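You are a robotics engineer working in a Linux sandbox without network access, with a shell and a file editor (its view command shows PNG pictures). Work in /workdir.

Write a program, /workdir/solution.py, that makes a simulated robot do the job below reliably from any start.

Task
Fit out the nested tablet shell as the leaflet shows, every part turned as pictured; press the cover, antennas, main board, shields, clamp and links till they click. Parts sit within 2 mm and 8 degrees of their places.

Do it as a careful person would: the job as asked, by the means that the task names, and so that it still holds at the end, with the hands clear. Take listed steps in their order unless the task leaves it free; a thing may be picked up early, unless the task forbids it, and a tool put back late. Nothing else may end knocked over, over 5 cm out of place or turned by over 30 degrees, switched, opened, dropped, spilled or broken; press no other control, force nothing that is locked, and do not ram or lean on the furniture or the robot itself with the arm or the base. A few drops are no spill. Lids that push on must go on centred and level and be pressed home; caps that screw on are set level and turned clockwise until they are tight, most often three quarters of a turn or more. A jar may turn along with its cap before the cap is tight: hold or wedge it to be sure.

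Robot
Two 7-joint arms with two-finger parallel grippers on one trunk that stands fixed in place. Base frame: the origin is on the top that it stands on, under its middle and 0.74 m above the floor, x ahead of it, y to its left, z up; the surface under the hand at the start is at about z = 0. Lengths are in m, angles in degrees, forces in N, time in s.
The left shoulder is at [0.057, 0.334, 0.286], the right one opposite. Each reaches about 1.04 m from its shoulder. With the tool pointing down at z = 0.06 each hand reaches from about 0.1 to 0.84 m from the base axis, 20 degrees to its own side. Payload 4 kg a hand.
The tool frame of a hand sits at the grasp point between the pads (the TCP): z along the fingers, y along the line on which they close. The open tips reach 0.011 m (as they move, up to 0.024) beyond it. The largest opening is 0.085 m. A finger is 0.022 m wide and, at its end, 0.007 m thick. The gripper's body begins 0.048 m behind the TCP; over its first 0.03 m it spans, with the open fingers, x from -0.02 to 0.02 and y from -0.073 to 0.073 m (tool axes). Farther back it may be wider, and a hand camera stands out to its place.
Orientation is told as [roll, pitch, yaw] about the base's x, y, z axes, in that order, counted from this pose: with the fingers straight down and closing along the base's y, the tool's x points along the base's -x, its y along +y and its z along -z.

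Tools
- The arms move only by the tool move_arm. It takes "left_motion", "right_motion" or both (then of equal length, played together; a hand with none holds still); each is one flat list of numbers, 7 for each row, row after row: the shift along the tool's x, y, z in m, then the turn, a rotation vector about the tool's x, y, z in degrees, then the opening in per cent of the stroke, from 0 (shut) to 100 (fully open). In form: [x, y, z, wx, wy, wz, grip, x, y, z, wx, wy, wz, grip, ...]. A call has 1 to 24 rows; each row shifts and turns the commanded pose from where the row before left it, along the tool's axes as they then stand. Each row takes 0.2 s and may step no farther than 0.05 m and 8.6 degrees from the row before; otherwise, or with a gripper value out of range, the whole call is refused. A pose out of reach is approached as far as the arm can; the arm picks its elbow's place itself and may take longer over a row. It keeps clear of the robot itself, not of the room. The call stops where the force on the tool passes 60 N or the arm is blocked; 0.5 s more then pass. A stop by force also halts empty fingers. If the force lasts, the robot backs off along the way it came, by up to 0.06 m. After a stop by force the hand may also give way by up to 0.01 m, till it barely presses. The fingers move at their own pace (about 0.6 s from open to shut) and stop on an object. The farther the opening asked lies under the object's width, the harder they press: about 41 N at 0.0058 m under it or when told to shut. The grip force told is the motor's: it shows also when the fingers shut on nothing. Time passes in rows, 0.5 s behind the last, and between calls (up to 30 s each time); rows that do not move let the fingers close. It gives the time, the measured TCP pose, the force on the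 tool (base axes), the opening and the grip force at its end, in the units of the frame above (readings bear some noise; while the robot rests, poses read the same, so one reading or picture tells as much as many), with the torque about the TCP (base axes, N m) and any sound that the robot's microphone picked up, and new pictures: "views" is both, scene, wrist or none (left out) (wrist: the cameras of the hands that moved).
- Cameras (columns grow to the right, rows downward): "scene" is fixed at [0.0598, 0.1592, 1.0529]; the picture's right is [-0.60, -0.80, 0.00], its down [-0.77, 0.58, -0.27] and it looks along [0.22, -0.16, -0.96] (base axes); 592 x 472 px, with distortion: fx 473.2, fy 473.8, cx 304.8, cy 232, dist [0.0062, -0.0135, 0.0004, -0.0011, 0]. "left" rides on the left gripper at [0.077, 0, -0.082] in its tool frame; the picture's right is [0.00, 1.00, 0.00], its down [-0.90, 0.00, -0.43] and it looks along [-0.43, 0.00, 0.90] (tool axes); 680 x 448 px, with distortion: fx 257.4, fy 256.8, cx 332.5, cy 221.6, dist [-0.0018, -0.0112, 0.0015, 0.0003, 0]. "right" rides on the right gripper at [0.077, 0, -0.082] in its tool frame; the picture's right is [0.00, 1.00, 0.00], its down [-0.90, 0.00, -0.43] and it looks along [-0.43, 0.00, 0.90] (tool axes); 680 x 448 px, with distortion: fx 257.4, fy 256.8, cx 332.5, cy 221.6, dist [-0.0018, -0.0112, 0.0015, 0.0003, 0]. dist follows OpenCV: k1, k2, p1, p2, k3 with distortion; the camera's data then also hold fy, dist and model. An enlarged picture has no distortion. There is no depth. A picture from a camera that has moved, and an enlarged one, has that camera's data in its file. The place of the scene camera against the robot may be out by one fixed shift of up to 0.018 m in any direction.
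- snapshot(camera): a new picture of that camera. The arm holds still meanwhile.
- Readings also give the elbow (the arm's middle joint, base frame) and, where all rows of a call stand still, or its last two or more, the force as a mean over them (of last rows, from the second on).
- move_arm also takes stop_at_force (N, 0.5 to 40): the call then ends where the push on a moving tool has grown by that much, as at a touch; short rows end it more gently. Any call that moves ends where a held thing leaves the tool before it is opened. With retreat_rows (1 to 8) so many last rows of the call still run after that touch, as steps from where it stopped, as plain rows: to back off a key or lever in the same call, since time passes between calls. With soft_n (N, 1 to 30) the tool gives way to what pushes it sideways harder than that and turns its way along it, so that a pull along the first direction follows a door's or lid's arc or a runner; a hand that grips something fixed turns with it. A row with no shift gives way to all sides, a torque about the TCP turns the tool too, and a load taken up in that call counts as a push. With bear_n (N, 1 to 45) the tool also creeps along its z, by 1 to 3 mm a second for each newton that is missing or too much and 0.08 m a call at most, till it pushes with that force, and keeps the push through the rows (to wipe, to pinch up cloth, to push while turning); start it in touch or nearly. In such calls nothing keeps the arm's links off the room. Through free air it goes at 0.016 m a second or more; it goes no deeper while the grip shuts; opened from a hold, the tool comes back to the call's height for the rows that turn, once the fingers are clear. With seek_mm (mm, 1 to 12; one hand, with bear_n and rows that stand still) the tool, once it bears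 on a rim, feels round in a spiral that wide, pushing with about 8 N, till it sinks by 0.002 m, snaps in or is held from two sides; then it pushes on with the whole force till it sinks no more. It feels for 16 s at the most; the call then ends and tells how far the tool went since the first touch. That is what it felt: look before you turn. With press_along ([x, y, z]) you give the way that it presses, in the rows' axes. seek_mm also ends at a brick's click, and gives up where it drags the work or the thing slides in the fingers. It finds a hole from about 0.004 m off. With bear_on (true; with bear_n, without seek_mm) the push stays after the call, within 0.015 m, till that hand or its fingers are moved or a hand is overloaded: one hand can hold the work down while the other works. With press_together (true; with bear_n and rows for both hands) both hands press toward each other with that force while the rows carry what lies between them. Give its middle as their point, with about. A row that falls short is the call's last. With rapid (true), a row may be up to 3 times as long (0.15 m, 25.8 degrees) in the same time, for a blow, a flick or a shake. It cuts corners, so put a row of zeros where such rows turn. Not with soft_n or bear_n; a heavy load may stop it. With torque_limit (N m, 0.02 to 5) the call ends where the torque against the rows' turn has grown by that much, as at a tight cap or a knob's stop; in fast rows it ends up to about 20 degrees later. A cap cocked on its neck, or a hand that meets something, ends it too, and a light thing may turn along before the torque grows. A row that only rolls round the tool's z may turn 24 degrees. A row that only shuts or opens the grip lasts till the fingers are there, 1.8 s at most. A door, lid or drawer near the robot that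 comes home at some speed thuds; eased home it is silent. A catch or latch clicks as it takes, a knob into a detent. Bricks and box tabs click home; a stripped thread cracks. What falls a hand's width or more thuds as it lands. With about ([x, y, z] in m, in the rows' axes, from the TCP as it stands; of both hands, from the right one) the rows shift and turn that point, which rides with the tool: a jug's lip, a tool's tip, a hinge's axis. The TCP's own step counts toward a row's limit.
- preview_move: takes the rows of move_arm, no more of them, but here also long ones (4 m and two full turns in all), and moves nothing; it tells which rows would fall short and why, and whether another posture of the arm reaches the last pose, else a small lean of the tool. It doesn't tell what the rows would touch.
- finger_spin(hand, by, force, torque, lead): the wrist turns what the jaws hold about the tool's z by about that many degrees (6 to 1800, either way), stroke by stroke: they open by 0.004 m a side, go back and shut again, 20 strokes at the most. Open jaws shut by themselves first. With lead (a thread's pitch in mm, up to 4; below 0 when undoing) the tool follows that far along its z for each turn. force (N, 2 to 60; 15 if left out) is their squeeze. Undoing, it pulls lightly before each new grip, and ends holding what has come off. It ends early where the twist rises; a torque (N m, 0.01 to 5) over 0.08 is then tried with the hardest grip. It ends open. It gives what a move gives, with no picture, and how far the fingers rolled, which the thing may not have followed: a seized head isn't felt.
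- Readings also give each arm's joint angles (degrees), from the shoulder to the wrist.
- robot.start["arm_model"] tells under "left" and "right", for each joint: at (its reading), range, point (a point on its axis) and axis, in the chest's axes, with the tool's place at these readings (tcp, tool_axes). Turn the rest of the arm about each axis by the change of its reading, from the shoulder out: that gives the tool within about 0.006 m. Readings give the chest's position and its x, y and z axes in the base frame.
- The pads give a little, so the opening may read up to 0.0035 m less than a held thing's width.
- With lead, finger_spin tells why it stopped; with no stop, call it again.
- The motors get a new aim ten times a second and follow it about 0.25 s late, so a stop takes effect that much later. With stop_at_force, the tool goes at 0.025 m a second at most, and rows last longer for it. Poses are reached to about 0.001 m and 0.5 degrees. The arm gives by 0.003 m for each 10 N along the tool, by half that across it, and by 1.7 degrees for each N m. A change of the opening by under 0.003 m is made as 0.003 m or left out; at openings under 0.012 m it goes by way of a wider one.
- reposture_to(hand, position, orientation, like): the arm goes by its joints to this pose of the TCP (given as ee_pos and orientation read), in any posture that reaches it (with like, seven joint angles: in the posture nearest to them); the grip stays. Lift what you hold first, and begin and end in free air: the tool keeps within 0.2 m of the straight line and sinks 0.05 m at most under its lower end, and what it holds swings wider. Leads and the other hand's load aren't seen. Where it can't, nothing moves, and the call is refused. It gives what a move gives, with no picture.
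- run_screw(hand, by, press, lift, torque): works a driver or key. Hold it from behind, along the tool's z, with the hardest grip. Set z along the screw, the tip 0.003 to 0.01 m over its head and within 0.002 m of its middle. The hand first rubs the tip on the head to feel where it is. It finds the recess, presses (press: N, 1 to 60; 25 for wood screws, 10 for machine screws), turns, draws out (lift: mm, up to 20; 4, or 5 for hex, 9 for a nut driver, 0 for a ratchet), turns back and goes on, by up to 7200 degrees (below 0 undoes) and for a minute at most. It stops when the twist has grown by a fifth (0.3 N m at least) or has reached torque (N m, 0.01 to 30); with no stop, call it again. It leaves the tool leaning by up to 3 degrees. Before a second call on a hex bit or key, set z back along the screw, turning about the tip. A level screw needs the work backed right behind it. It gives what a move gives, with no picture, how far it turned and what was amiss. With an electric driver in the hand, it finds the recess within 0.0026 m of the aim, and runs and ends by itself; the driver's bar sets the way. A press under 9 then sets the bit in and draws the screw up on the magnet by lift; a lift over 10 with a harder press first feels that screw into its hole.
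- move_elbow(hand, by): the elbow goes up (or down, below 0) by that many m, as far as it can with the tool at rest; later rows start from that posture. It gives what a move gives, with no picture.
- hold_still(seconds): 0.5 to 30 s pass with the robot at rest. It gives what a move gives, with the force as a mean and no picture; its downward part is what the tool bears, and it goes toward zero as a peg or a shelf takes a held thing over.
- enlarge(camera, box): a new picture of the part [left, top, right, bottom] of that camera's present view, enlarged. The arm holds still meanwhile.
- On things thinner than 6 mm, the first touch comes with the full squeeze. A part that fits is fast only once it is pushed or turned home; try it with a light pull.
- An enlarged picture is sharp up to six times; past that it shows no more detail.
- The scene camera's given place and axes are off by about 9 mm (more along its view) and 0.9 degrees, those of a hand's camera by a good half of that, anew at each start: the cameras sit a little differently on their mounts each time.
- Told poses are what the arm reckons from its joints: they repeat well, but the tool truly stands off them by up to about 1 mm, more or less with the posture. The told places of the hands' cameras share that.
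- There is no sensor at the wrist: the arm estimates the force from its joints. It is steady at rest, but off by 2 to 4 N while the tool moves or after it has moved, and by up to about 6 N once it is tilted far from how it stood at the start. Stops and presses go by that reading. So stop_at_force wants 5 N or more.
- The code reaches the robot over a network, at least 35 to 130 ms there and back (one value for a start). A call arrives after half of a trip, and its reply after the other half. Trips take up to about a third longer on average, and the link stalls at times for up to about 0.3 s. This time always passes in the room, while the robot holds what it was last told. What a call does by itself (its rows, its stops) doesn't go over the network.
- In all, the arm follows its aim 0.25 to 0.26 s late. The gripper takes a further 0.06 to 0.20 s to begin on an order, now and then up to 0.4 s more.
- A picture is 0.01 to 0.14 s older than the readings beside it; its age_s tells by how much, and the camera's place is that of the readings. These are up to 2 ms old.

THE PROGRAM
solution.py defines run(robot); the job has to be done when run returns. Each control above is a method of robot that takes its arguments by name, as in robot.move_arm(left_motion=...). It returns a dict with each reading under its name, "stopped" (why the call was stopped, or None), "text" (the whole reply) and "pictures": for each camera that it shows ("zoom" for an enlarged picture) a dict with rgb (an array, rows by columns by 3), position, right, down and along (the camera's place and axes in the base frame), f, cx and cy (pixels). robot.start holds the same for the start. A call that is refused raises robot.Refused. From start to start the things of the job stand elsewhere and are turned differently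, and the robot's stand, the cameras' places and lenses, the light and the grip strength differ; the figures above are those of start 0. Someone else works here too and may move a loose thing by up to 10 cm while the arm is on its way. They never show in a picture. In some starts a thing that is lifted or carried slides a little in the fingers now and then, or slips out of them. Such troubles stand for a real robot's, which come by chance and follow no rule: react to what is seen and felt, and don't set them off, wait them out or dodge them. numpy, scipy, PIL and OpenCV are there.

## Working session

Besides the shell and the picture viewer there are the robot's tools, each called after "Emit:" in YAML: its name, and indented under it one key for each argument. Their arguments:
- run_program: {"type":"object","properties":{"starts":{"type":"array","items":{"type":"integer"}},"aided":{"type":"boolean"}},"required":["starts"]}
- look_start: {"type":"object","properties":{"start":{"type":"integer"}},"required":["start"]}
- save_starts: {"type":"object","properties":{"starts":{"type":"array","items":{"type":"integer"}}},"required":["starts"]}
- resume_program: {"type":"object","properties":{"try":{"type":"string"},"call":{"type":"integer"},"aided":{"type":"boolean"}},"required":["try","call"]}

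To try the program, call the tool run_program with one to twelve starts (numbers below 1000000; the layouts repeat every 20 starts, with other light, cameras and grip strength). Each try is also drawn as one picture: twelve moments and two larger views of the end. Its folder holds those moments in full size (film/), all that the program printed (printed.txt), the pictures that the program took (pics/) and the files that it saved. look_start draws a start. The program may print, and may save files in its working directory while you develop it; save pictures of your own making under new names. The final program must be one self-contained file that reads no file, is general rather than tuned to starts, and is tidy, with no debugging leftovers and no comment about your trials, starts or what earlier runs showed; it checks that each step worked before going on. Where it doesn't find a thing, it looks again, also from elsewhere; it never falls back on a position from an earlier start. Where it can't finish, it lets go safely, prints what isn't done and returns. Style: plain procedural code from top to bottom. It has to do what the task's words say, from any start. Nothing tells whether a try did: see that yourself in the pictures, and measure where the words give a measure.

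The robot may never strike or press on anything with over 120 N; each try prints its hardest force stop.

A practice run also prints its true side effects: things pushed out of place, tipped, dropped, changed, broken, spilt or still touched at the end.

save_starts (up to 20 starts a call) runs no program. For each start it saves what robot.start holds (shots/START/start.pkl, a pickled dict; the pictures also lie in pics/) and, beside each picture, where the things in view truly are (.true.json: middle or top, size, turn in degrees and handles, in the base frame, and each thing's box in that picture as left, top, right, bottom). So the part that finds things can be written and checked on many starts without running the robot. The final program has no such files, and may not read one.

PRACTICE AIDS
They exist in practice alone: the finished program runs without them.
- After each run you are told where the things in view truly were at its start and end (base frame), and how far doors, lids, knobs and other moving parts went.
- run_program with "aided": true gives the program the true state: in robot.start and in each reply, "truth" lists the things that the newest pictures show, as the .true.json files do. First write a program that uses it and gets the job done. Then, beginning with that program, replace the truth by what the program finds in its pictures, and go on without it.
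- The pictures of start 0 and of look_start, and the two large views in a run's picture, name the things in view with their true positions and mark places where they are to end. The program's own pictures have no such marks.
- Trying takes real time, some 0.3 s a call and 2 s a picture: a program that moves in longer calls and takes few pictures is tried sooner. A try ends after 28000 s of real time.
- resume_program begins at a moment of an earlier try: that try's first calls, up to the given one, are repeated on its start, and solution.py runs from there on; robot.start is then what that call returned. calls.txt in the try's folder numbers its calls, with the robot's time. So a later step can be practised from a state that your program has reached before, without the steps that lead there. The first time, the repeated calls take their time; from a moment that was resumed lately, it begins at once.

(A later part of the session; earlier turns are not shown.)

```bash
cd /workdir && cat src/a_motion.py
```

```text
from collections import namedtuple
from functools import lru_cache
from itertools import islice
from types import SimpleNamespace

import cv2
import numpy as np
from scipy.ndimage import gaussian_filter1d, maximum_filter1d
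from scipy.optimize import least_squares
from scipy.spatial.transform import Rotation

# A frame maps its own points to the base: origin + axes @ point.
Frame = namedtuple("Frame", "origin axes")
# A pose of a hand: its TCP, its turn about the vertical, its lean about the closing line and the slope of that line.
Pose = namedtuple("Pose", "position yaw lean roll", defaults=[0.0, 0.0])

UP = np.array([0.0, 0.0, 1.0])
ORIGIN = Frame(np.zeros(3), np.eye(3))
FINGERS_DOWN = np.diag([-1.0, 1.0, -1.0])
STROKE = 85.0
CLEAR_HEIGHT = 65.0
UPPER_ARM, FOREARM, WRIST_BEHIND = 420.8, 314.3, 309.5
WRIST_REACH = (252.0, 715.0)
LEAST_SHOULDER_BEND = np.radians(12)
WRIST_DEAD_ZONE = 25.0
# How far the fingertips reach beyond the TCP at these openings.
TIP_GAPS = [0.0, 12.0, 21.0, 30.0, 45.0, 50.5, 69.0, 85.0]
TIP_REACH = [23.9, 24.0, 23.8, 23.3, 21.6, 20.6, 16.3, 10.8]
# The outermost points of a hand in its tool frame: fingertips, knuckles, camera and wrist.
HAND_OUTLINE = np.array([(x, y * side, z) for side in (-1, 1) for x, y, z in (
    (11, 40, 20), (-11, 40, 20), (20, 73, -48), (-20, 73, -48), (98, 20, -68), (50, 50, -140), (-50, 50, -140))])


class Trouble(Exception):
    """A step did not work out."""


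class Missing(Trouble):
    """A part is not where it was thought to be."""


class OutOfSight(Missing):
    """A hand cannot bring its camera over a place."""


# ---------------------------------------------------------------- geometry

def turn(axis, degrees):
    return Rotation.from_euler(axis, degrees, degrees=True).as_matrix()


def small_turn(vector):
    return Rotation.from_rotvec(vector, degrees=True).as_matrix()


def wrap(degrees, period=360.0):
    return (degrees + period / 2) % period - period / 2


def level_frame(x, y, z, yaw):
    return Frame(np.array([x, y, z], float), turn("z", yaw))


def yaw_of(frame):
    return np.degrees(np.arctan2(frame.axes[1, 0], frame.axes[0, 0]))


def tilt_of(frame):
    return np.degrees(np.arccos(np.clip(frame.axes[2, 2], -1, 1)))


def outward(frame, points):
    return frame.origin + np.asarray(points, float) @ frame.axes.T


def inward(frame, points):
    return (np.asarray(points, float) - frame.origin) @ frame.axes


def compose(outer, inner):
    return Frame(outward(outer, inner.origin), outer.axes @ inner.axes)


def relative(outer, frame):
    return Frame(inward(outer, frame.origin), outer.axes.T @ frame.axes)


def at_level(frame, level):
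    return frame._replace(origin=np.array([*frame.origin[:2], level]))


def levelled(frame):
    return level_frame(*frame.origin, yaw_of(frame))


def nudged(frame, change):
    return compose(frame, Frame(np.asarray(change[:3], float), small_turn(change[3:])))


def corners(half_x, half_y, z=0.0):
    return np.array([[-half_x, -half_y, z], [half_x, -half_y, z], [half_x, half_y, z], [-half_x, half_y, z]])


# ---------------------------------------------------------------- moving the hands

def tool_frame(pose):
    return Frame(np.asarray(pose.position, float), turn("ZYX", pose[1:]) @ FINGERS_DOWN)


def pose_of(tool):
    return Pose(tool.origin, *Rotation.from_matrix(tool.axes @ FINGERS_DOWN).as_euler("ZYX", degrees=True))


def raised(pose, by):
    return pose._replace(position=pose.position + UP * by)


def at_height(pose, z):
    return raised(pose, z - pose.position[2])


def make_hand(robot, name):
    """The record of one arm: its readings, its last aim and what is known of its camera."""
    start = robot.start
    shoulder = np.add(start["chest position"], start["arm_model"][name]["point"][1]) * 1000
    hand = SimpleNamespace(robot=robot, name=name, side=1 if name == "left" else -1, shoulder=shoulder,
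                           opening=STROKE, tip_error=0.0, shell=None, parked=False, clicked=False)
    take_reading(hand, start)
    hand.aim = hand.tool
    hand.lens = start["pictures"][name]
    hand.mount = relative(hand.tool, told_camera(hand.lens))
    hand.mount_error = ORIGIN
    pose = pose_of(hand.tool)
    winding = bearing(hand, pose) + 180 - hand.side * hand.joints[6]
    hand.pose = pose._replace(yaw=winding + wrap(pose.yaw - winding))
    return hand


def take_reading(hand, reply):
    axes = turn("xyz", reply[hand.name + "_orientation"]) @ FINGERS_DOWN
    hand.tool = Frame(np.array(reply[hand.name + "_ee_pos"]) * 1000, axes)
    hand.gap = reply[hand.name + "_finger_gap"] * 1000
    hand.squeeze = reply[hand.name + "_gripper_force"]
    hand.force = np.array(reply[hand.name + "_contact_force"])
    hand.joints = reply[hand.name + "_joint angles"]


def tip_reach(hand, gap):
    return np.interp(gap, TIP_GAPS, TIP_REACH) + hand.tip_error


def wrist_from_shoulder(hand, pose):
    return outward(tool_frame(pose), [0, 0, -WRIST_BEHIND]) - hand.shoulder


def bearing(hand, pose):
    x, y, _ = wrist_from_shoulder(hand, pose)
    return np.degrees(np.arctan2(y, x))


def unwound(hand, pose):
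    """The same pose with its yaw counted so that the last joint stays inside its range on the way."""
    base = bearing(hand, pose)
    return pose._replace(yaw=base + (pose.yaw - base) % 360)


def clear_of_room(hand, pose):
    """Whether the hand keeps off the leaflet that leans behind the shell, and off the ends of the bench."""
    if hand.shell is None:
        return True
    x, y, z = inward(hand.shell, outward(tool_frame(pose), HAND_OUTLINE)).T
    return bool(np.all((np.abs(x) < 640) & (y < np.where(np.abs(x) < 300, 130 + z / 2, 350))))


def out_of_range(hand, pose):
    """How far the wrist is too far out (above 0) or too far in (below 0), which includes an upright upper arm."""
    x, y, z = wrist_from_shoulder(hand, pose)
    near, far = np.sqrt(np.maximum(np.square(WRIST_REACH) - z ** 2, 0))
    below_elbow = UPPER_ARM * np.cos(LEAST_SHOULDER_BEND) - z
    near = max(near, UPPER_ARM * np.sin(LEAST_SHOULDER_BEND) + np.sqrt(max(FOREARM ** 2 - below_elbow ** 2, 0)))
    return np.hypot(x, y) - np.clip(np.hypot(x, y), near, far)


def within_reach(hand, pose):
    return (out_of_range(hand, pose) == 0 and clear_of_room(hand, pose)
            and abs(wrap(pose.yaw - bearing(hand, pose))) >= WRIST_DEAD_ZONE)


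def path(hand, start, goal, step, angle):
    """Tool frames from start to goal: a straight line, bent where the wrist would come too near or too far."""
    at_ends = [0, out_of_range(hand, start), out_of_range(hand, goal)]
    line = np.linspace([*start.position, *start[1:]], [*goal.position, *goal[1:]], 40)
    for row in line[1:-1]:
        pose = Pose(row[:3], *row[3:])
        excess = out_of_range(hand, pose)
        row[:3] -= turn("z", bearing(hand, pose))[:, 0] * (excess - np.clip(excess, min(at_ends), max(at_ends)))
    steps = np.diff(line, axis=0)
    lengths = np.maximum(np.linalg.norm(steps[:, :3], axis=1) / step, np.linalg.norm(steps[:, 3:], axis=1) / angle)
    gone = np.cumsum([0, *(lengths + 1e-9)])
    stops = np.linspace(0, gone[-1], int(np.ceil(gone[-1])) + 1)[1:]
    rows = np.column_stack([np.interp(stops, gone, column) for column in line.T])
    return [tool_frame(Pose(row[:3], *row[3:])) for row in rows]


def rows_along(start, frames, opening):
    rows = []
    for before, frame in zip([start] + frames, frames):
        step = relative(before, frame)
        spin = Rotation.from_matrix(step.axes).as_rotvec(degrees=True)
        rows += [*(step.origin / 1000), *spin, np.clip(100 * opening / STROKE, 0, 100)]
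    return [float(value) for value in rows]


def send(hand, frames, **options):
    """Moves the tool through these frames and gives the reply of the last call."""
    hand.parked = False
    for first in range(0, len(frames), 24):
        batch = frames[first:first + 24]
        motion = {hand.name + "_motion": rows_along(hand.aim, batch, hand.opening)}
        reply = hand.robot.move_arm(**motion, views="none", **options)
        take_reading(hand, reply)
        hand.aim = batch[-1]
        hand.clicked |= "snap" in reply["text"] or "click" in reply["text"]
        if reply["stopped"] or "fell short" in reply["text"]:
            hand.aim, hand.pose = hand.tool, unwound(hand, pose_of(hand.tool))
            break
    return reply


def trust_reading(hand, share):
    """In free air the measured pose tells where the robot's own aim lies."""
    error = relative(hand.aim, hand.tool)
    spin = Rotation.from_matrix(error.axes).as_rotvec(degrees=True)
    hand.aim = compose(hand.aim, Frame(error.origin * share, small_turn(spin * share)))


def move(hand, goal, step=35.0, **options):
    """One move to the goal, which may end in contact."""
    goal = unwound(hand, goal)
    frames = path(hand, hand.pose, goal, step, 7.5)
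    hand.pose = goal
    return send(hand, frames, **options)


def go(hand, goal, step=35.0, across=5.0, upward=5.0):
    """Moves through free air and checks that the hand got there; it aims anew till it is within these bounds."""
    for _ in range(12):
        reply = move(hand, goal, step)
        miss = hand.tool.origin - goal.position
        if reply["stopped"] or np.linalg.norm(miss) > 5 or np.linalg.norm(hand.force) > 12:
            raise Trouble(f"the {hand.name} hand did not get through ({reply['stopped'] or 'something holds it back'})")
        trust_reading(hand, 0.4)
        if np.all(np.abs(miss) <= [across, across, upward]):
            break


def travel(hand, goal, height, step=35.0):
    """Goes up to a free height, across, and down to the goal."""
    height = max(height, min(goal.position[2], hand.pose.position[2]))
    if hand.pose.position[2] < height - 1:
        go(hand, at_height(hand.pose, height), step)
    go(hand, at_height(goal, max(height, goal.position[2])), step)
    if goal.position[2] < height:
        go(hand, goal, step)


def set_opening(hand, opening):
    hand.opening = opening
    return send(hand, [hand.aim])


def can_follow(hand, poses):
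    """Whether the arm reaches these poses one after the other, clear of the rest of the robot."""
    if not all(within_reach(hand, pose) for pose in poses):
        return False
    frames, before = [], hand.pose
    for pose in poses:
        pose = unwound(hand, pose)
        frames += path(hand, before, pose, 150.0, 60.0)
        before = pose
    motion = {hand.name + "_motion": rows_along(hand.aim, frames[:24], hand.opening)}
    try:
        return "fall short" not in hand.robot.preview_move(**motion)["text"]
    except hand.robot.Refused:
        return False


def park(hand):
    """Takes the hand high up in front of its shoulder, clear of the work and of the other arm."""
    if not hand.parked:
        poses = [Pose(hand.shoulder + turn("z", hand.side * angle) @ [405, 0, 195], 180.0) for angle in (0, 10, 20)]
        travel(hand, poses[sum(hand.shell is not None and within_reach(hand, pose) for pose in poses[1:])], 110.0)
        hand.parked = True


def raise_elbow(hand):
    """Brings the elbow back up where it has wandered to one side."""
    if abs(hand.joints[2]) > 40:
        take_reading(hand, hand.robot.move_elbow(hand=hand.name, by=0.2))
        hand.aim = hand.tool


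def take_turn(hand, hands):
    for other in hands:
        if other is not hand:
            park(other)
    raise_elbow(hand)


# ---------------------------------------------------------------- pictures

def told_camera(picture):
    left, _, right = np.linalg.svd(np.array([picture["right"], picture["down"], picture["along"]]).T)
    return Frame(np.array(picture["position"]) * 1000, left @ right)


def make_view(hand, picture):
    """A picture with its camera's frame; the camera's place is reckoned from the TCP, on which it rides."""
    axes = told_camera(picture).axes
    told = Frame(hand.tool.origin + axes @ hand.mount.axes.T @ hand.mount.origin, axes)
    return SimpleNamespace(image=picture["rgb"], told=told, camera=compose(told, hand.mount_error), tool=hand.tool,
                           focal=np.array([picture["f"], picture.get("fy", picture["f"])]), dist=picture.get("dist"),
                           centre=np.array([picture["cx"], picture["cy"]]) - 0.5)


def project(view, points):
    seen = inward(view.camera, points)
    flat = seen[..., :2] / np.maximum(seen[..., 2:], 1.0)
    if view.dist is not None:
        k1, k2, p1, p2, k3 = view.dist
        x, y = flat[..., 0], flat[..., 1]
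        r2 = np.minimum(x * x + y * y, 3.0)
        radial = 1 + r2 * (k1 + r2 * (k2 + r2 * k3))
        flat = np.stack([x * radial + 2 * p1 * x * y + p2 * (r2 + 2 * x * x),
                         y * radial + p1 * (r2 + 2 * y * y) + 2 * p2 * x * y], -1)
    return flat * view.focal + view.centre


def sample(view, points):
    """The colours at a grid of points, and which of them lie in the picture."""
    pixels = project(view, points).astype(np.float32)
    height, width = view.image.shape[:2]
    inside = np.all((pixels > 1) & (pixels < [width - 2, height - 2]), -1)
    colours = cv2.remap(view.image.astype(np.float32), pixels[..., 0], pixels[..., 1], cv2.INTER_LINEAR)
    return colours, inside


def plan_grid(half_x, half_y, pitch):
    x = np.arange(-round(half_x / pitch), round(half_x / pitch) + 1) * pitch
    y = np.arange(-round(half_y / pitch), round(half_y / pitch) + 1) * pitch
    return np.stack(np.broadcast_arrays(x[None, :], y[:, None], 0.0), -1)


def wide_view(hand):
    return make_view(hand, hand.robot.snapshot(camera=hand.name)["pictures"][hand.name])


def close_view(hand, points):
    """An enlarged picture that takes in these points, as far as the camera sees them, once the arm is at rest."""
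    take_reading(hand, hand.robot.hold_still(seconds=0.5))
    whole = make_view(hand, hand.lens)
    whole.camera = compose(compose(hand.tool, hand.mount), hand.mount_error)
    pixels = project(whole, points)
    size = np.array(whole.image.shape[1::-1])
    low, high = np.clip(pixels.min(0), 0, size), np.clip(pixels.max(0), 0, size)
    extent = np.maximum(high - low, size / 6)
    low = np.clip((low + high - extent) / 2, 0, size - extent)
    box = [int(value) for value in (*low, *(low + extent))]
    return make_view(hand, hand.robot.enlarge(camera=hand.name, box=box)["pictures"]["zoom"])


def pose_to_see(point, yaw, height, ahead=8.0, aside=0.0):
    """The pose at which the camera sees the point so many degrees ahead of straight down, and so many aside."""
    offset = (height + 82 - point[2]) * np.tan(np.radians([ahead, aside, 0])) - [77, 0, 0]
    return Pose(np.array([point[0], point[1], height]) - turn("z", yaw) @ offset, yaw)


def viewpoints(hand, point, yaw, height, turns=(0, 45, -45, 90, -90, 135, -135, 180)):
    """The poses from which the camera sees a point, each with how far it is from straight down at this yaw and height."""
    options = []
    for turned in turns:
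        for higher in (0, 40, 80, 120, 160):
            for ahead, aside in ((7, 0), (-5, 0), (20, 0), (33, 0), (7, 12), (7, -12), (7, 24), (7, -24)):
                pose = pose_to_see(point, yaw + turned, height + higher, ahead, aside)
                if within_reach(hand, pose):
                    options.append((abs(turned) / 90 + higher / 40 + abs(aside) / 10 + abs(ahead - 7) / 12, pose))
    return options


def go_to_look(hand, options):
    """Goes with open fingers to the cheapest of these poses that the arm can get to."""
    for _, pose in sorted(options, key=lambda option: option[0])[:12]:
        if can_follow(hand, [pose]):
            hand.opening = STROKE
            return travel(hand, pose, CLEAR_HEIGHT)
    raise OutOfSight(f"the {hand.name} camera cannot get there")
```

```bash
cd /workdir && cat src/b_shell.py
```

```text
# ---------------------------------------------------------------- the shell

FLOOR = 13.5
BOSSES = np.array([(-22, -67), (12, -67), (72, -66), (110, -64), (-111, -30), (-111, 30),
                   (20, 67), (72, 66), (110, 64)], float)
BOSSES = np.column_stack([BOSSES, np.full(len(BOSSES), 2.75)])


def spot_nest(view):
    """The rough frame of the nest, a light rim round a dark shell, up to half a turn."""
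    pitch = 2.0
    below = level_frame(*view.camera.origin[:2], FLOOR, 0)
    grid = outward(below, plan_grid(350, 650, pitch))
    colours, inside = sample(view, grid)
    grey = np.where(inside, colours.min(-1), np.median(colours[inside])).astype(np.float32)
    best = (0.0, None)
    for yaw in np.arange(-180, 0, 3.0):
        x, y, _ = np.abs(plan_grid(170, 170, pitch) @ turn("z", yaw)).transpose(2, 0, 1)
        rim = np.maximum(x - 118, y - 73)
        pattern = np.select([rim < 0, rim < 14], [0.0, 1.0], 0.1).astype(np.float32)
        fit = cv2.matchTemplate(grey, pattern, cv2.TM_CCOEFF_NORMED, mask=(rim < 24).astype(np.float32))
        fit[~np.isfinite(fit) | (fit > 1)] = 0
        row, column = np.unravel_index(fit.argmax(), fit.shape)
        if fit[row, column] > best[0]:
            half = len(pattern) // 2
            best = (fit[row, column], level_frame(*grid[row + half, column + half], yaw))
    if best[0] < 0.5:
        raise Trouble("the nest does not show")
    return best[1]


def peak_offset(before, at, after):
    return 0.5 * (before - after) / np.minimum(before - 2 * at + after, -1e-9)


def find_bosses(view, shell, search):
    """The shell's brass inserts that show in the view: their numbers and the rays to them."""
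    pitch, half = 0.15, 18
    radius = np.linalg.norm(plan_grid(half * pitch, half * pitch, pitch), axis=-1)
    ring = cv2.GaussianBlur(((radius > 0.7) & (radius < 1.65)).astype(np.float32), (0, 0), 1.5)
    numbers, rays = [], []
    for number, boss in enumerate(BOSSES):
        grid = outward(shell, boss + plan_grid(search + half * pitch, search + half * pitch, pitch))
        colours, inside = sample(view, grid)
        brass = colours[..., 0] - colours[..., 2] + 0.3 * colours.mean(-1)
        fit = cv2.matchTemplate(brass, ring, cv2.TM_CCOEFF_NORMED)
        fit *= cv2.erode(inside.astype(np.uint8), np.ones(ring.shape, np.uint8))[half:-half, half:-half]
        row, column = np.unravel_index(fit.argmax(), fit.shape)
        if fit[row, column] > 0.78 and 0 < min(row, column) and max(row, column) < len(fit) - 1:
            fine = [peak_offset(*fit[row, column - 1:column + 2]), peak_offset(*fit[row - 1:row + 2, column]), 0]
            ray = inward(view.camera, grid[row + half, column + half] + shell.axes @ fine * pitch)
            numbers.append(number)
            rays.append(ray[:2] / ray[2])
    return np.array(numbers, int), np.reshape(rays, (-1, 2))


def boss_misses(camera, shell, numbers, rays):
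    """How far, in mm across the line of sight, the inserts lie from the rays to them."""
    seen = inward(camera, outward(shell, BOSSES[numbers]))
    return seen[:, :2] - rays * seen[:, 2:]


def adjust_camera(hand, sightings):
    """Fits the camera's true seat on the hand and the shell's frame to all sightings of the inserts."""
    def unpack(values):
        mount_error = Frame(values[:3], small_turn(values[3:6]))
        shell = level_frame(*(hand.shell.origin + [*values[6:8], 0]), yaw_of(hand.shell) + values[8])
        return mount_error, shell, values[9:].reshape(-1, 6)

    def misses(values):
        mount_error, shell, arm_errors = unpack(values)
        found = []
        for (told, numbers, rays), error in zip(sightings, arm_errors):
            camera = compose(told, mount_error)
            camera = Frame(camera.origin + error[:3], small_turn(error[3:]) @ camera.axes)
            found.append(boss_misses(camera, shell, numbers, rays).ravel() / 0.05)
        priors = [values[:3] / 6, values[3:6] / 0.6, (arm_errors / [0.3, 0.3, 0.2, 0.06, 0.06, 0.03]).ravel()]
        return np.concatenate(found + priors)

    solution = least_squares(misses, np.zeros(9 + 6 * len(sightings)), loss="soft_l1", f_scale=2.0)
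    hand.mount_error, hand.shell, _ = unpack(solution.x)
    return 0.05 * np.median(np.abs(solution.fun[:sum(rays.size for _, _, rays in sightings)]))


def calibrate(hand, shell):
    """Looks at the shell from several sides, to learn where it and this hand's camera truly are."""
    hand.shell, sightings = shell, []
    for angle, height in ((0, 170), (45, 220), (90, 210), (135, 220), (180, 170), (225, 220), (270, 210), (315, 220)):
        if len(sightings) == 5:
            break
        try:
            yaw = yaw_of(shell) % 180 - 90 + hand.side * angle
            go_to_look(hand, viewpoints(hand, hand.shell.origin, yaw, height, turns=[0]))
        except OutOfSight:
            continue
        view = close_view(hand, outward(hand.shell, corners(130, 85)))
        options = [hand.shell]
        if not sightings:
            options.append(compose(hand.shell, level_frame(0, 0, 0, 180)))
        results = [find_bosses(view, option, 13.0) for option in options]
        best = int(np.argmax([len(numbers) for numbers, _ in results]))
        if len(results[best][0]) >= (4 if sightings else 6):
            hand.shell = options[best]
            sightings.append((view.told, *results[best]))
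            miss = adjust_camera(hand, sightings)
    if len(sightings) < 3 or miss > 0.15:
        raise Trouble(f"the {hand.name} camera does not see the shell well enough")


def feel_floor(hand):
    """Touches the shell's floor with the shut fingers, which tells their true height."""
    for spot in ((19, 31, 0), (19, -31, 0), (-73, 0, 0)):
        for angle in (90, 180):
            above = Pose(outward(hand.shell, spot) + UP * (TIP_REACH[0] + 4), yaw_of(hand.shell) + angle * hand.side)
            if can_follow(hand, [above]):
                hand.opening = 0.0
                travel(hand, above, 90.0)
                move(hand, raised(above, -6.5), step=1.5)
                hand.tip_error = hand.tool.origin[2] + 0.1 - FLOOR - TIP_REACH[0]
                move(hand, raised(above, 30))
                if abs(hand.tip_error) > 1.8:
                    raise Trouble("the shell's floor is not where the camera sees it")
                return
    raise Trouble(f"the {hand.name} hand does not reach the shell")


def find_shell(hands):
    """Looks down from several places until the nest shows, and fits both arms to the shell in it."""
    for x, y in ((400, 100), (400, -100), (400, 300), (400, -300), (460, 150), (360, -100)):
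        hand = hands[0] if y > 0 else hands[1]
        pose = Pose(np.array([x, y, 340.0]), 0.0, 15.0)
        pose = pose._replace(yaw=hand.side * max(0, hand.side * bearing(hand, pose) + 35))
        try:
            take_turn(hand, hands)
            if not can_follow(hand, [pose]):
                continue
            travel(hand, pose, 250.0)
            shell = spot_nest(wide_view(hand))
            for each in sorted(hands, key=lambda each: each.parked):
                take_turn(each, hands)
                calibrate(each, shell)
                feel_floor(each)
                shell = each.shell
            return
        except Trouble as trouble:
            print(f"{trouble}; looking from elsewhere")
            for each in hands:
                each.shell = None
    raise Trouble("the shell is nowhere to be seen")
```

```bash
cd /workdir && cat src/c_parts.py src/d_plan.py
```

```text
# ---------------------------------------------------------------- what the parts look like

# A mark is a block or disc of one colour, in the axes that its part has when fitted, with z = 0 at the part's foot.
Mark = namedtuple("Mark", "x y half_x half_y bottom top colour round")
# The first mark of a kind is its body. 'period' is the least turn after which it looks the same,
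# and 'skirt' is how far its foot hangs down round the stand that it lies on.
Kind = namedtuple("Kind", "name size period marks skirt", defaults=[0.0])

MAT, TABLE, SHELL_GREY = (150, 160, 172), (60, 90, 80), (62, 62, 70)
BLACK, STEEL, WHITE, CREAM = (48, 47, 46), (180, 175, 172), (215, 210, 208), (215, 205, 180)
BEIGE, GOLD, ORANGE, RED = (170, 157, 132), (175, 150, 85), (195, 105, 50), (180, 52, 50)


def block(x, y, length, width, bottom, top, colour):
    return Mark(x, y, length / 2, width / 2, bottom, top, colour, False)


def patch(x, y, length, width, height, colour):
    return block(x, y, length, width, height, height, colour)


def disc(x, y, diameter, bottom, top, colour):
    return Mark(x, y, diameter / 2, diameter / 2, bottom, top, colour, True)


def shield(name, width, colour):
    holes = [disc(x, y * (width / 2 - 4), 1.2, 3, 3, BLACK) for x in (-10, 10) for y in (-1, 1)]
    return Kind(name, (28, width, 3), 180, (block(0, 0, 28, width, 0, 3, colour), *holes), skirt=2.0)


CHARGING_BOARD = Kind("charging board", (25, 44, 3), 360, (
    block(0, 0, 25, 44, 0, 1.4, (40, 38, 36)), block(5.5, 17.9, 12.6, 6.4, 1.4, 2.6, BEIGE),
    block(-7.2, 14.4, 8.4, 13, 1.4, 2.6, STEEL), block(-2.3, 0.2, 7, 14.4, 1.4, 2.6, STEEL),
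    block(-8.5, -14.5, 6.2, 13, 1.4, 2.6, BEIGE), block(6.8, -18, 9.8, 6.4, 1.4, 2.6, STEEL),
    block(9.1, 0, 7.6, 8.6, 1.4, 3, STEEL), block(-9.1, 0, 3.6, 12.5, 1.4, 2.4, CREAM),
    disc(8.3, 11.5, 5.5, 1.4, 1.4, BEIGE), disc(8.3, -11.5, 5.5, 1.4, 1.4, BEIGE), disc(-1.1, -18.1, 4.6, 1.4, 2, STEEL)))
COVER = Kind("port cover", (12, 30, 5), 180, (
    block(0, 0, 12, 30, 0, 5, (215, 205, 192)), disc(0, 12, 2.6, 5, 5, STEEL), disc(0, -12, 2.6, 5, 5, STEEL)))
SPEAKER = Kind("speaker", (20, 30, 6), 180, (
    block(0, 0, 19.7, 29.7, 0.8, 5.2, BLACK), block(0, 0, 15, 23, 5.5, 6, STEEL), patch(0, 0, 10.6, 18.4, 6, (58, 60, 68)),
    patch(0, 0, 6, 14, 6, STEEL)))
MOTOR = Kind("motor", (12, 12, 5), 0, (disc(0, 0, 12, 0, 5, STEEL), disc(0, 0, 8.8, 5, 5, RED)))
JACK = Kind("headphone jack", (14, 12, 6), 360, (
    block(0, 0, 14, 12, 0, 6, (70, 155, 80)), patch(0, 2.45, 5.2, 7.1, 6, BLACK),
    *[patch(x, -4.3, 2.6, 2.8, 6, GOLD) for x in (-4.6, 0, 4.6)]))
KEYS = Kind("volume keys", (24, 12, 6), 360, (
    block(0, -1.7, 24, 8.6, 0, 6, ORANGE), *[block(x, 4.3, 10.8, 3.4, 1, 5, STEEL) for x in (-5.9, 5.9)]))
FRONT_CAMERA = Kind("front camera", (12, 12, 6), 90, (
    block(0, 0, 12, 12, 0, 4.5, BLACK), disc(0, 0, 7.8, 6, 6, STEEL), disc(0, 0, 3.9, 6, 6, (35, 65, 150))))
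REAR_CAMERA = Kind("rear camera", (14, 14, 6), 90, (
    block(0, 0, 14, 14, 0, 5.5, (200, 155, 50)), patch(0, 0, 8, 8, 6, (225, 200, 125))))
ANTENNA = Kind("antenna", (26, 14, 5), 180, (
    block(0, 0, 26, 14, 0, 5, (62, 100, 175)), *[patch(x, 0, 1.3, 9.3, 5, GOLD) for x in (-9, -4.5, 0, 4.5, 9)],
    *[patch(x, y, 4.5, 1.3, 5, GOLD) for x, y in ((-6.75, 4), (-2.25, -4), (2.25, 4), (6.75, -4))]))
MAIN_BOARD = Kind("main board", (50, 88, 4), 360, (
    block(0, 0, 50, 88, 0, 1.6, (35, 100, 55)), block(-17, 0, 16, 14, 1.6, 3, STEEL),
    block(21.5, 0, 7, 14, 1.6, 3, CREAM), block(20, 33, 5.2, 8.2, 1.6, 2.5, CREAM),
    block(20, -33, 5.2, 8.2, 1.6, 2.5, CREAM), patch(-3, 24, 26, 24, 3.5, STEEL), patch(-3, 24, 24, 22, 3.5, BLACK),
    patch(-3, -22, 26, 16, 3.5, STEEL), patch(-3, -22, 24, 14, 3.5, BLACK)))
LARGE_SHIELD = shield("large shield", 26, (205, 202, 198))
SMALL_SHIELD = shield("small shield", 18, (200, 112, 55))
CLAMP = Kind("ribbon clamp", (10, 24, 6), 180, (
    block(0, 0, 10, 24, 0, 6, (210, 180, 45)), disc(0, 9, 2.6, 6, 6, STEEL), disc(0, -9, 2.6, 6, 6, STEEL)))
CELL = Kind("battery cell", (90, 44, 4), 360, (
    block(0, 0, 90, 44, 0, 4, (170, 168, 168)), block(-40.25, 0, 9.5, 44, 0, 4, (205, 140, 35)),
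    patch(4.6, 0, 74, 38, 4, WHITE), patch(4.6, -4.7, 74, 1.5, 4, (55, 90, 160))))
LINK = Kind("battery link", (39, 12, 4), 360, (
    block(0, 0, 39, 12, 2, 4, RED), block(-15, 0, 9, 12, 0, 4, BLACK), patch(15.3, 0, 5.6, 9.1, 4, STEEL)),
    skirt=1.0)


def topmost_marks(kind, points):
    """The number of the mark that shows at each point from above, or -1 beside the part."""
    numbers = np.full(points.shape[:-1], -1)
    for number, mark in enumerate(kind.marks):
        x, y = np.abs(points[..., 0] - mark.x) / mark.half_x, np.abs(points[..., 1] - mark.y) / mark.half_y
        numbers[(np.hypot(x, y) if mark.round else np.maximum(x, y)) < 1] = number
    return numbers


def paint(kind, points, ground):
    return np.array([mark.colour for mark in kind.marks] + [ground], np.float32)[topmost_marks(kind, points)]


def rim_of(mark, spacing):
    """Points along a mark's outline and the outward directions there."""
    if mark.round:
        angles = np.linspace(0, 2 * np.pi, max(8, int(6.3 * mark.half_x / spacing)), endpoint=False)
        normals = np.column_stack([np.cos(angles), np.sin(angles)])
        return [mark.x, mark.y] + normals * mark.half_x, normals
    points, normals, half = [], [], np.array([mark.half_x, mark.half_y])
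    for normal in np.array([(1.0, 0), (-1, 0), (0, 1), (0, -1)]):
        span = half @ np.abs(normal[::-1]) - 0.5
        count = round(2 * span / spacing)
        for along in (np.arange(count) + 0.5) / max(count, 1) * 2 * span - span:
            points.append([mark.x, mark.y] + normal * half + normal[::-1] * along)
            normals.append(normal)
    return np.array(points), np.array(normals)


@lru_cache(maxsize=None)
def edges_of(kind):
    """Where the colour changes: points at the edges' tops, outward directions, and how far the sides go down."""
    found = []
    for number, mark in enumerate(kind.marks):
        points, normals = rim_of(mark, max(0.7, max(kind.size) / 40))
        inner, outer = (points + normals * step for step in (-0.2, 0.2))
        shows = (topmost_marks(kind, inner) == number) & (topmost_marks(kind, outer) < number)
        shows &= np.any(paint(kind, inner, MAT) != paint(kind, outer, MAT), axis=-1)
        beside = np.array([other.top for other in kind.marks] + [0])[topmost_marks(kind, outer)]
        depths = mark.top - np.clip(beside, mark.bottom, mark.top)
        found += [(*point, mark.top, *normal, 0, depth)
                  for point, normal, depth in zip(points[shows], normals[shows], depths[shows])]
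    found = np.array(found)
    return found[:, :3], found[:, 3:6], found[:, 6]


# ---------------------------------------------------------------- finding parts in pictures

def tones(colours):
    """Brightness and two hues, such that more or less light only shifts the first."""
    red, green, blue = np.moveaxis(np.log(colours + 20), -1, 0)
    return np.stack([(red + green + blue) / 6, red - blue, green - (red + blue) / 2], -1).astype(np.float32)


def spot_parts(view, kind, middle, half, ground, count):
    """The likeliest rough frames of a part, with their scores, in a square round the middle at that level."""
    pitch = np.clip(max(kind.size) / 30, 0.8, 2.0)
    grid = middle + UP * kind.size[2] + plan_grid(half + max(kind.size), half + max(kind.size), pitch / 2)
    colours, inside = sample(view, grid[:-1, :-1])
    colours[~inside] = np.median(colours[inside], axis=0) if inside.any() else 0
    picture = tones(cv2.resize(colours, None, fx=0.5, fy=0.5, interpolation=cv2.INTER_AREA))
    radius = np.hypot(*kind.size[:2]) / 2 + 4
    yaws = np.arange(0, kind.period or 1, 6.0 if max(kind.size) > 35 else 10.0)
    fits = []
    for yaw in yaws:
        points = plan_grid(radius, radius, pitch) @ turn("z", yaw)
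        pattern = tones(cv2.GaussianBlur(paint(kind, points, ground), (0, 0), 0.7))
        mask = np.all(np.abs(points[..., :2]) < np.array(kind.size[:2]) / 2 + 3.5, -1).astype(np.float32)
        pattern = (pattern - pattern[mask > 0].mean(0)) * mask[..., None]
        spread = cv2.filter2D((picture ** 2).sum(-1), -1, mask) - (cv2.filter2D(picture, -1, mask) ** 2).sum(-1) / mask.sum()
        match = sum(cv2.filter2D(picture[..., n], -1, pattern[..., n]) for n in range(3))
        fits.append(2 * match / (np.maximum(spread, 0) + (pattern ** 2).sum()))
    best, which, places = np.max(fits, axis=0), np.argmax(fits, axis=0), grid[:-1:2, :-1:2] + [pitch / 4, pitch / 4, 0]
    best[np.abs(places - middle)[..., :2].max(-1) > half] = -1
    found = []
    for _ in range(count):
        at = np.unravel_index(best.argmax(), best.shape)
        found.append((best[at], level_frame(*places[at][:2], middle[2], yaws[which[at]])))
        best[np.linalg.norm(places - places[at], axis=-1) < min(kind.size[:2])] = -1
    return found


def edge_profiles(view, kind, frame, offsets):
    """How sharply the colour changes across each edge of the part, and how each edge shifts as the part moves."""
    points, normals, depths = edges_of(kind)
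    eye = inward(frame, view.camera.origin)
    side_shows = np.sum((eye - points) * normals, -1) > 0
    points = points - np.outer(depths * side_shows, UP)
    colours, inside = sample(view, outward(frame, points[:, None] + offsets[:, None] * normals[:, None]))
    step = offsets[1] - offsets[0]
    blur = max(0.12, 0.8 * np.linalg.norm(eye) / view.focal[0])
    slope = gaussian_filter1d(np.log(colours + 20), blur / step, axis=1, order=1) * 2.5 * blur / step
    rays = points - eye
    facing = normals - np.outer(np.sum(rays * normals, -1) / rays[:, 2], UP)
    seen = inside[:, len(offsets) // 2]
    return (np.linalg.norm(slope, axis=-1) * inside)[seen], np.hstack([facing, np.radians(np.cross(points, facing))])[seen]


def slide_onto_edges(view, kind, frame, shift, angle):
    """Tries all shifts and turns of the part in its own plane, up to these sizes, and gives the best."""
    step, radius = 0.1, np.hypot(*kind.size[:2]) / 2
    count = int((1.5 * shift + np.radians(angle) * radius) / step) + 6
    strength, rates = edge_profiles(view, kind, frame, np.arange(-count, count + 1) * step)
    if not len(strength):
        return frame
    strength = maximum_filter1d(strength / (strength + 0.15), 3, axis=1)
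    shifts = np.arange(-shift, shift + 0.01, 0.25)
    turns = np.linspace(-angle, angle, 2 * int(np.radians(angle) * radius / 0.3) + 3) if kind.period else [0.0]
    tries = np.stack(np.meshgrid(shifts, shifts, turns), -1).reshape(-1, 3)
    scores = sum(row[np.rint(tries @ rate[[0, 1, 5]] / step).astype(int) + count] for row, rate in zip(strength, rates))
    x, y, yaw = tries[np.argmax(scores)]
    return nudged(frame, [x, y, 0, 0, 0, yaw])


def settle_on_edges(views, kind, frame, freedom):
    """Fits the frame to the nearest edges, as far as 'freedom' lets it shift and turn; also gives the share that fit."""
    offsets = np.linspace(-1.5, 1.5, 61)
    freedom = np.array(freedom, float) * [1, 1, 1, 1, 1, kind.period > 0] + 1e-3
    total = np.zeros(6)
    for width in (0.45, 0.35, 0.25, 0.25):
        strength, rates = map(np.concatenate, zip(*[edge_profiles(view, kind, frame, offsets) for view in views]))
        peaks = (strength >= maximum_filter1d(strength, 3, axis=1)) & (strength > 0.04)
        worth = peaks * strength / (strength + 0.15) * np.exp(-0.5 * (offsets / width) ** 2)
        misses, weights = offsets[worth.argmax(1)], worth.max(1, initial=0) / 0.3 ** 2
        change = np.linalg.solve(rates.T * weights @ rates + np.diag(freedom ** -2),
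                                 rates.T @ (weights * misses) - total * freedom ** -2)
        frame, total = nudged(frame, change), total + change
    fitting = np.sum((weights > 0) & (np.abs(misses) < 0.26))
    return frame, fitting / max(len(misses), 0.6 * len(views) * len(edges_of(kind)[0]))


def fit_part(view, kind, guess, shift, angle):
    """The part's frame near a guess in the same plane, and the share of its edges that the picture bears out."""
    frame = slide_onto_edges(view, kind, guess, shift, angle)
    frame = slide_onto_edges(view, kind, frame, 1.0, 2.0)
    return settle_on_edges([view], kind, frame, (2, 2, 0, 0, 0, 3))


def either_way(kind, frame):
    """The frame and, if the part looks different that way round, the same frame half a turn on."""
    return [frame, nudged(frame, [0, 0, 0, 0, 0, 180])][:2 if kind.period == 360 else 1]


def edge_support(view, kind, frame):
    """How strongly the picture shows edges just where the part would have them."""
    offsets = np.linspace(-1.0, 1.0, 21)
    strength, _ = edge_profiles(view, kind, frame, offsets)
    worth = strength / (strength + 0.1) * np.exp(-0.5 * (offsets / 0.35) ** 2)
    return worth.max(1).sum() / max(len(worth), 1)


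def colour_miss(view, kind, frame):
    """How far the colours of the marks lie from those in the picture, whatever the light; the worst one counts."""
    points = plan_grid(kind.size[0] / 2, kind.size[1] / 2, max(kind.size) / 60).reshape(1, -1, 3)
    numbers = topmost_marks(kind, points)
    points[..., 2] = np.array([mark.top for mark in kind.marks])[numbers]
    colours, inside = sample(view, outward(frame, points))
    shown = [(mark.colour, np.median(colours[inside & (numbers == number)], axis=0))
             for number, mark in enumerate(kind.marks) if np.sum(inside & (numbers == number)) > 20]
    if not shown:
        return np.inf
    wanted, seen = tones(np.array(shown, float)).swapaxes(0, 1)
    misses = seen - wanted
    misses[:, 0] -= np.median(misses[:, 0])
    return np.linalg.norm(misses, axis=-1).mean()

# ---------------------------------------------------------------- the leaflet's steps

# A part's place in the shell's frame, the height of the brackets round it, the hand's yaw
# against it (0 closes the fingers across the shell) and, if it clicks, where along it to press.
Seat = namedtuple("Seat", "kind x y level brackets closing press", defaults=[None])

SEATS = [
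    Seat(CHARGING_BOARD, 102.5, 0, 0, 2.5, 0),
    Seat(COVER, 108.5, 0, 2.0, 0, 0, press=-2),
    Seat(SPEAKER, 90, 53, 0, 2.5, 90),
    Seat(SPEAKER, 90, -53, 0, 2.5, 90),
    Seat(MOTOR, 48, -62, 0, 2.5, 90),
    Seat(JACK, 48, 63, 0, 2.5, 90),
    Seat(KEYS, -16, 63, 0, 2.5, 90),
    Seat(FRONT_CAMERA, -96, -59, 0, 2.5, 90),
    Seat(REAR_CAMERA, -96, 59, 0, 2.5, 90),
    Seat(ANTENNA, -62, 59, 0, 2.5, 90, press=0),
    Seat(ANTENNA, -62, -59, 0, 2.5, 90, press=0),
    Seat(MAIN_BOARD, -73, 0, 1.5, 4.0, 90, press=0),
    Seat(LARGE_SHIELD, -76, 24, 2.7, 0, 0, press=0),
    Seat(SMALL_SHIELD, -76, -22, 2.7, 0, 0, press=0),
    Seat(CLAMP, -37, 0, 0.3, 2.5, 0, press=0),
    Seat(CELL, 19, 31, 0, 2.5, 0),
    Seat(CELL, 19, -31, 0, 2.5, 0),
    Seat(LINK, -38, 33, 3.0, 0, 0, press=-5),
    Seat(LINK, -38, -33, 3.0, 0, 0, press=-5),
]


def frame_of(seat):
    return level_frame(seat.x, seat.y, seat.level, 0)


# ---------------------------------------------------------------- planning, in the shell's frame

# How a part is held: the hand's yaw against it and its lean, the fingertips' middle in the part's
# frame, the part's width there, and how far above its goal the fingers have to let it go.
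Grip = namedtuple("Grip", "yaw lean tips width drop")
# One carry of a part by one hand.
Carry = namedtuple("Carry", "cost hand start goal grip")

TABLE_LEVEL, MAT_LEVEL, STAND_LEVEL = -FLOOR, 5 - FLOOR, 13 - FLOOR
BENCH_HALF, NEST_HALF, RELIEF_PITCH = np.array([600, 300]), np.array([135, 90]), 0.5
FINGER_WIDTH, FINGER_THICKNESS, PLAY = 22.0, 7.0, 6.0
SAFE_BITE, DEEP_BITE = 3.4, 4.0
LEANS = (0, -5, 5, -10, 10, -15, 15, -20, 20, -25, 25, -30, -35)
RESTING_COST = 4.0


def shell_relief(fitted):
    """A map of how high the shell, and the parts already in it, stand over its floor."""
    points = plan_grid(*NEST_HALF, RELIEF_PITCH)
    relief = np.where(np.any(np.abs(points[..., :2]) > [115.4, 70.4], -1), 8.0, 0.0)
    for boss in BOSSES:
        relief[np.linalg.norm(points[..., :2] - boss[:2], axis=-1) < 3] = boss[2]
    for seat in SEATS:
        local = points - [seat.x, seat.y, 0]
        beyond = np.abs(local[..., :2]) - np.array(seat.kind.size[:2]) / 2
        arm = 5.2 if min(seat.kind.size[:2]) >= 20 else 3.0
        brackets = (beyond.min(-1) > -arm) & (np.abs(beyond.max(-1) - 1.1) < 0.8)
        relief = np.maximum(relief, seat.brackets * brackets)
        if seat in fitted:
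            near = beyond.max(-1) < 0.1
            tops = np.array([mark.top for mark in seat.kind.marks] + [0])[topmost_marks(seat.kind, local[near] * 0.99)]
            relief[near] = np.maximum(relief[near], seat.level + tops)
    return relief


def relief_cells(points):
    return np.rint((np.clip(points[..., :2], -BENCH_HALF, BENCH_HALF) + BENCH_HALF) / RELIEF_PITCH).astype(np.int32)


def bench_relief(job, current):
    """The shell's map with the bench round it: the stands, and on them the parts whose turn has not come."""
    relief = np.pad(shell_relief(job.fitted), np.outer((BENCH_HALF - NEST_HALF)[::-1] / RELIEF_PITCH, [1, 1]).astype(int),
                    constant_values=TABLE_LEVEL)
    for seat, stand in job.stands.items():
        length, width, height = seat.kind.size
        if seat in job.fitted or seat is current:
            length, width, height = length - 5, width - 5, 0
        cv2.fillConvexPoly(relief, relief_cells(outward(stand, corners(length / 2, width / 2))), STAND_LEVEL + height)
    return relief


def depth_in_ground(relief, kind, frame, points):
    """How deep points round a part lie in what is below them; the mats are known only by the part's lying on one."""
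    places = outward(frame, points)
    cells = relief_cells(places)
    lowest = outward(frame, corners(kind.size[0] / 2, kind.size[1] / 2))[:, 2].min()
    return np.maximum(relief[cells[..., 1], cells[..., 0]], min(lowest, MAT_LEVEL)) - places[..., 2]


def best_grip(kind, start, goal, yaw, lean, relief):
    """Slides the fingers along the part to where they get the deepest hold that fits at both ends; with its cost."""
    body, axes = kind.marks[0], turn("z", yaw)
    length, width = abs([2 * body.half_x, 2 * body.half_y, 0] @ axes[:, 0]), abs(kind.size @ axes[:, 1])
    middle = axes[:, 0] * ([body.x, body.y, 0] @ axes[:, 0])
    needed = min(SAFE_BITE, body.top + 1.2)
    side = np.linspace(-0.5, 0.5, 41) * (2 if body.round else length - 1)
    shifts = np.arange(-round(length / 2 + 8), round(length / 2 + 8) + 0.1, 0.5)
    half = FINGER_WIDTH / 2 + 0.8
    rim = [(x, 0) for x in np.linspace(-half, half, 25)] + [(x, z) for x in (-half, half) for z in range(1, 12)]
    across = width / 2 + np.linspace(0.8, FINGER_THICKNESS + PLAY / 2 + 0.5, 11)
    fingers = np.array([(x, y, z) for x, z in rim for y in (*across, *-across)]) @ turn("y", lean).T
    points = middle + (fingers + np.outer(shifts, [1, 0, 0])[:, None]) @ axes.T
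    at_start, at_goal = (depth_in_ground(relief, kind, end, points).max(1) + 0.3 for end in (start, goal))
    along, sine, cosine = side - shifts[:, None], np.sin(np.radians(lean)), np.cos(np.radians(lean))
    outside = (np.abs(along) * cosine - FINGER_WIDTH / 2 + 1) / max(abs(sine), 0.01)
    underside = np.maximum(-along * sine / cosine, np.where(along * sine < 0, 100.0 * (outside > 0), outside))
    lowest = np.percentile(underside, min(100 * 5 / np.ptp(side), 50), axis=1)
    height = np.maximum(np.clip(at_goal, body.top - lowest - DEEP_BITE, body.top - lowest - needed), at_start)
    bite, drop = body.top - lowest - height, np.maximum(at_goal - height, 0)
    depths = np.clip(body.top - underside - height[:, None], 1e-6, 3)
    off_centre = np.abs(depths @ side / depths.sum(1))
    costs = (0.4 * (DEEP_BITE - bite) + 3 * np.maximum(needed - bite, 0) + 0.5 * drop + off_centre / 12
             + np.abs(shifts) / 100 + 100 * (bite < 0.5) + 100 * (drop > 4.8))
    best = costs.argmin()
    tips = middle + axes[:, 0] * shifts[best] + UP * height[best]
    return costs[best], Grip(yaw, lean, tips, width, drop[best])


def gripping(hand, frame, grip):
    """The pose of the hand that holds a part at this frame of the base."""
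    tips = compose(frame, tool_frame(Pose(grip.tips, grip.yaw, grip.lean)))
    return pose_of(tips._replace(origin=outward(tips, [0, 0, -tip_reach(hand, grip.width)])))


def strain(hand, frame, grip):
    """How awkward it is for a hand to hold a part at this frame; without end if it cannot."""
    pose = gripping(hand, compose(hand.shell, frame), grip)
    if not (within_reach(hand, pose) and abs(pose.roll) < 30 and min(LEANS) - 1 < pose.lean < max(LEANS) + 10):
        return np.inf
    return max(np.linalg.norm(wrist_from_shoulder(hand, pose)) - 620, 0) / 60 + abs(pose.roll) / 10


def carries(hands, kind, frame, goal, closings, relief):
    """The ways in which one hand can carry a part to a goal, cheapest first."""
    found = []
    starts = [compose(frame, level_frame(0, 0, 0, spin)) for spin in range(0, 360, kind.period or 30)]
    for hand in hands:
        for yaw in [closing + flip for closing in closings for flip in (0, 180)]:
            kept = 0
            for lean in LEANS:
                rough = Grip(yaw, lean, np.zeros(3), 20.0, 0.0)
                if kept >= 3 or strain(hand, goal, rough) == np.inf:
                    continue
                ends = [unwound(hand, gripping(hand, compose(hand.shell, end), rough)).yaw for end in (*starts, goal)]
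                swings = np.abs(np.array(ends[:-1]) - ends[-1]) / (30 if kind is CHARGING_BOARD else 200)
                swings += np.abs(np.array(ends[:-1]) - hand.pose.yaw) / 1000 + 0.4 * hand.parked
                efforts = swings + [strain(hand, start, rough) for start in starts]
                kept += efforts.min() < np.inf
                for number in np.argsort(efforts)[:1 if lean else 4]:
                    if efforts[number] < np.inf:
                        cost, grip = best_grip(kind, starts[number], goal, yaw, lean, relief)
                        cost += strain(hand, starts[number], grip) + strain(hand, goal, grip) + swings[number]
                        found.append(Carry(cost + abs(lean) / 8, hand, starts[number], goal, grip))
    return sorted((carry for carry in found if carry.cost < 50), key=lambda carry: carry.cost)


def resting_places(job, seat, frame, relief):
    """Where a part can be put down, to take it anew: its own stand, and flat places in the two battery bays."""
    kind = seat.kind
    if seat in job.stands and np.linalg.norm(job.stands[seat].origin - frame.origin) > 5:
        yield job.stands[seat]
    outline = plan_grid(kind.size[0] / 2 - 0.5, kind.size[1] / 2 - 0.5, 0.5)
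    for bay in [seat for seat in SEATS if seat.kind is CELL and kind is not CHARGING_BOARD]:
        for yaw in range(0, kind.period or 1, 45):
            ground = depth_in_ground(relief, kind, level_frame(bay.x, bay.y, 0, yaw), outline)
            if np.ptp(ground) < 0.1:
                yield level_frame(bay.x, bay.y, ground.max(), yaw)


def bad_omen(carry, failed):
    """The added cost of a carry for being like one in which the fingers did not get hold of the part."""
    between = abs(wrap(yaw_of(carry.start) + carry.grip.yaw - yaw_of(failed.start) - failed.grip.yaw))
    same = between < 20 and carry.hand is failed.hand and carry.grip.lean == failed.grip.lean
    return 2.5 * (abs(wrap(between, 180)) < 20) + 2.0 * same


def plan(job, seat, frame):
    """First carries that bring a part toward its seat: straight there, or by way of a resting place."""
    kind, hands, relief = seat.kind, job.hands, bench_relief(job, seat)
    options = carries(hands, kind, frame, frame_of(seat), [seat.closing], relief)
    if len(options) < 2 or options[0].cost > RESTING_COST or job.failed:
        closings = [0, 90] if max(kind.size) < 40 else [seat.closing]
        for place in resting_places(job, seat, frame, relief):
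            onward = carries(hands, kind, place, frame_of(seat), [seat.closing], relief)
            if onward:
                options += [carry._replace(cost=carry.cost + onward[0].cost + RESTING_COST)
                            for carry in carries(hands, kind, frame, place, closings, relief)]
    return sorted(options, key=lambda carry: carry.cost + sum(bad_omen(carry, failed) for failed in job.failed))
```

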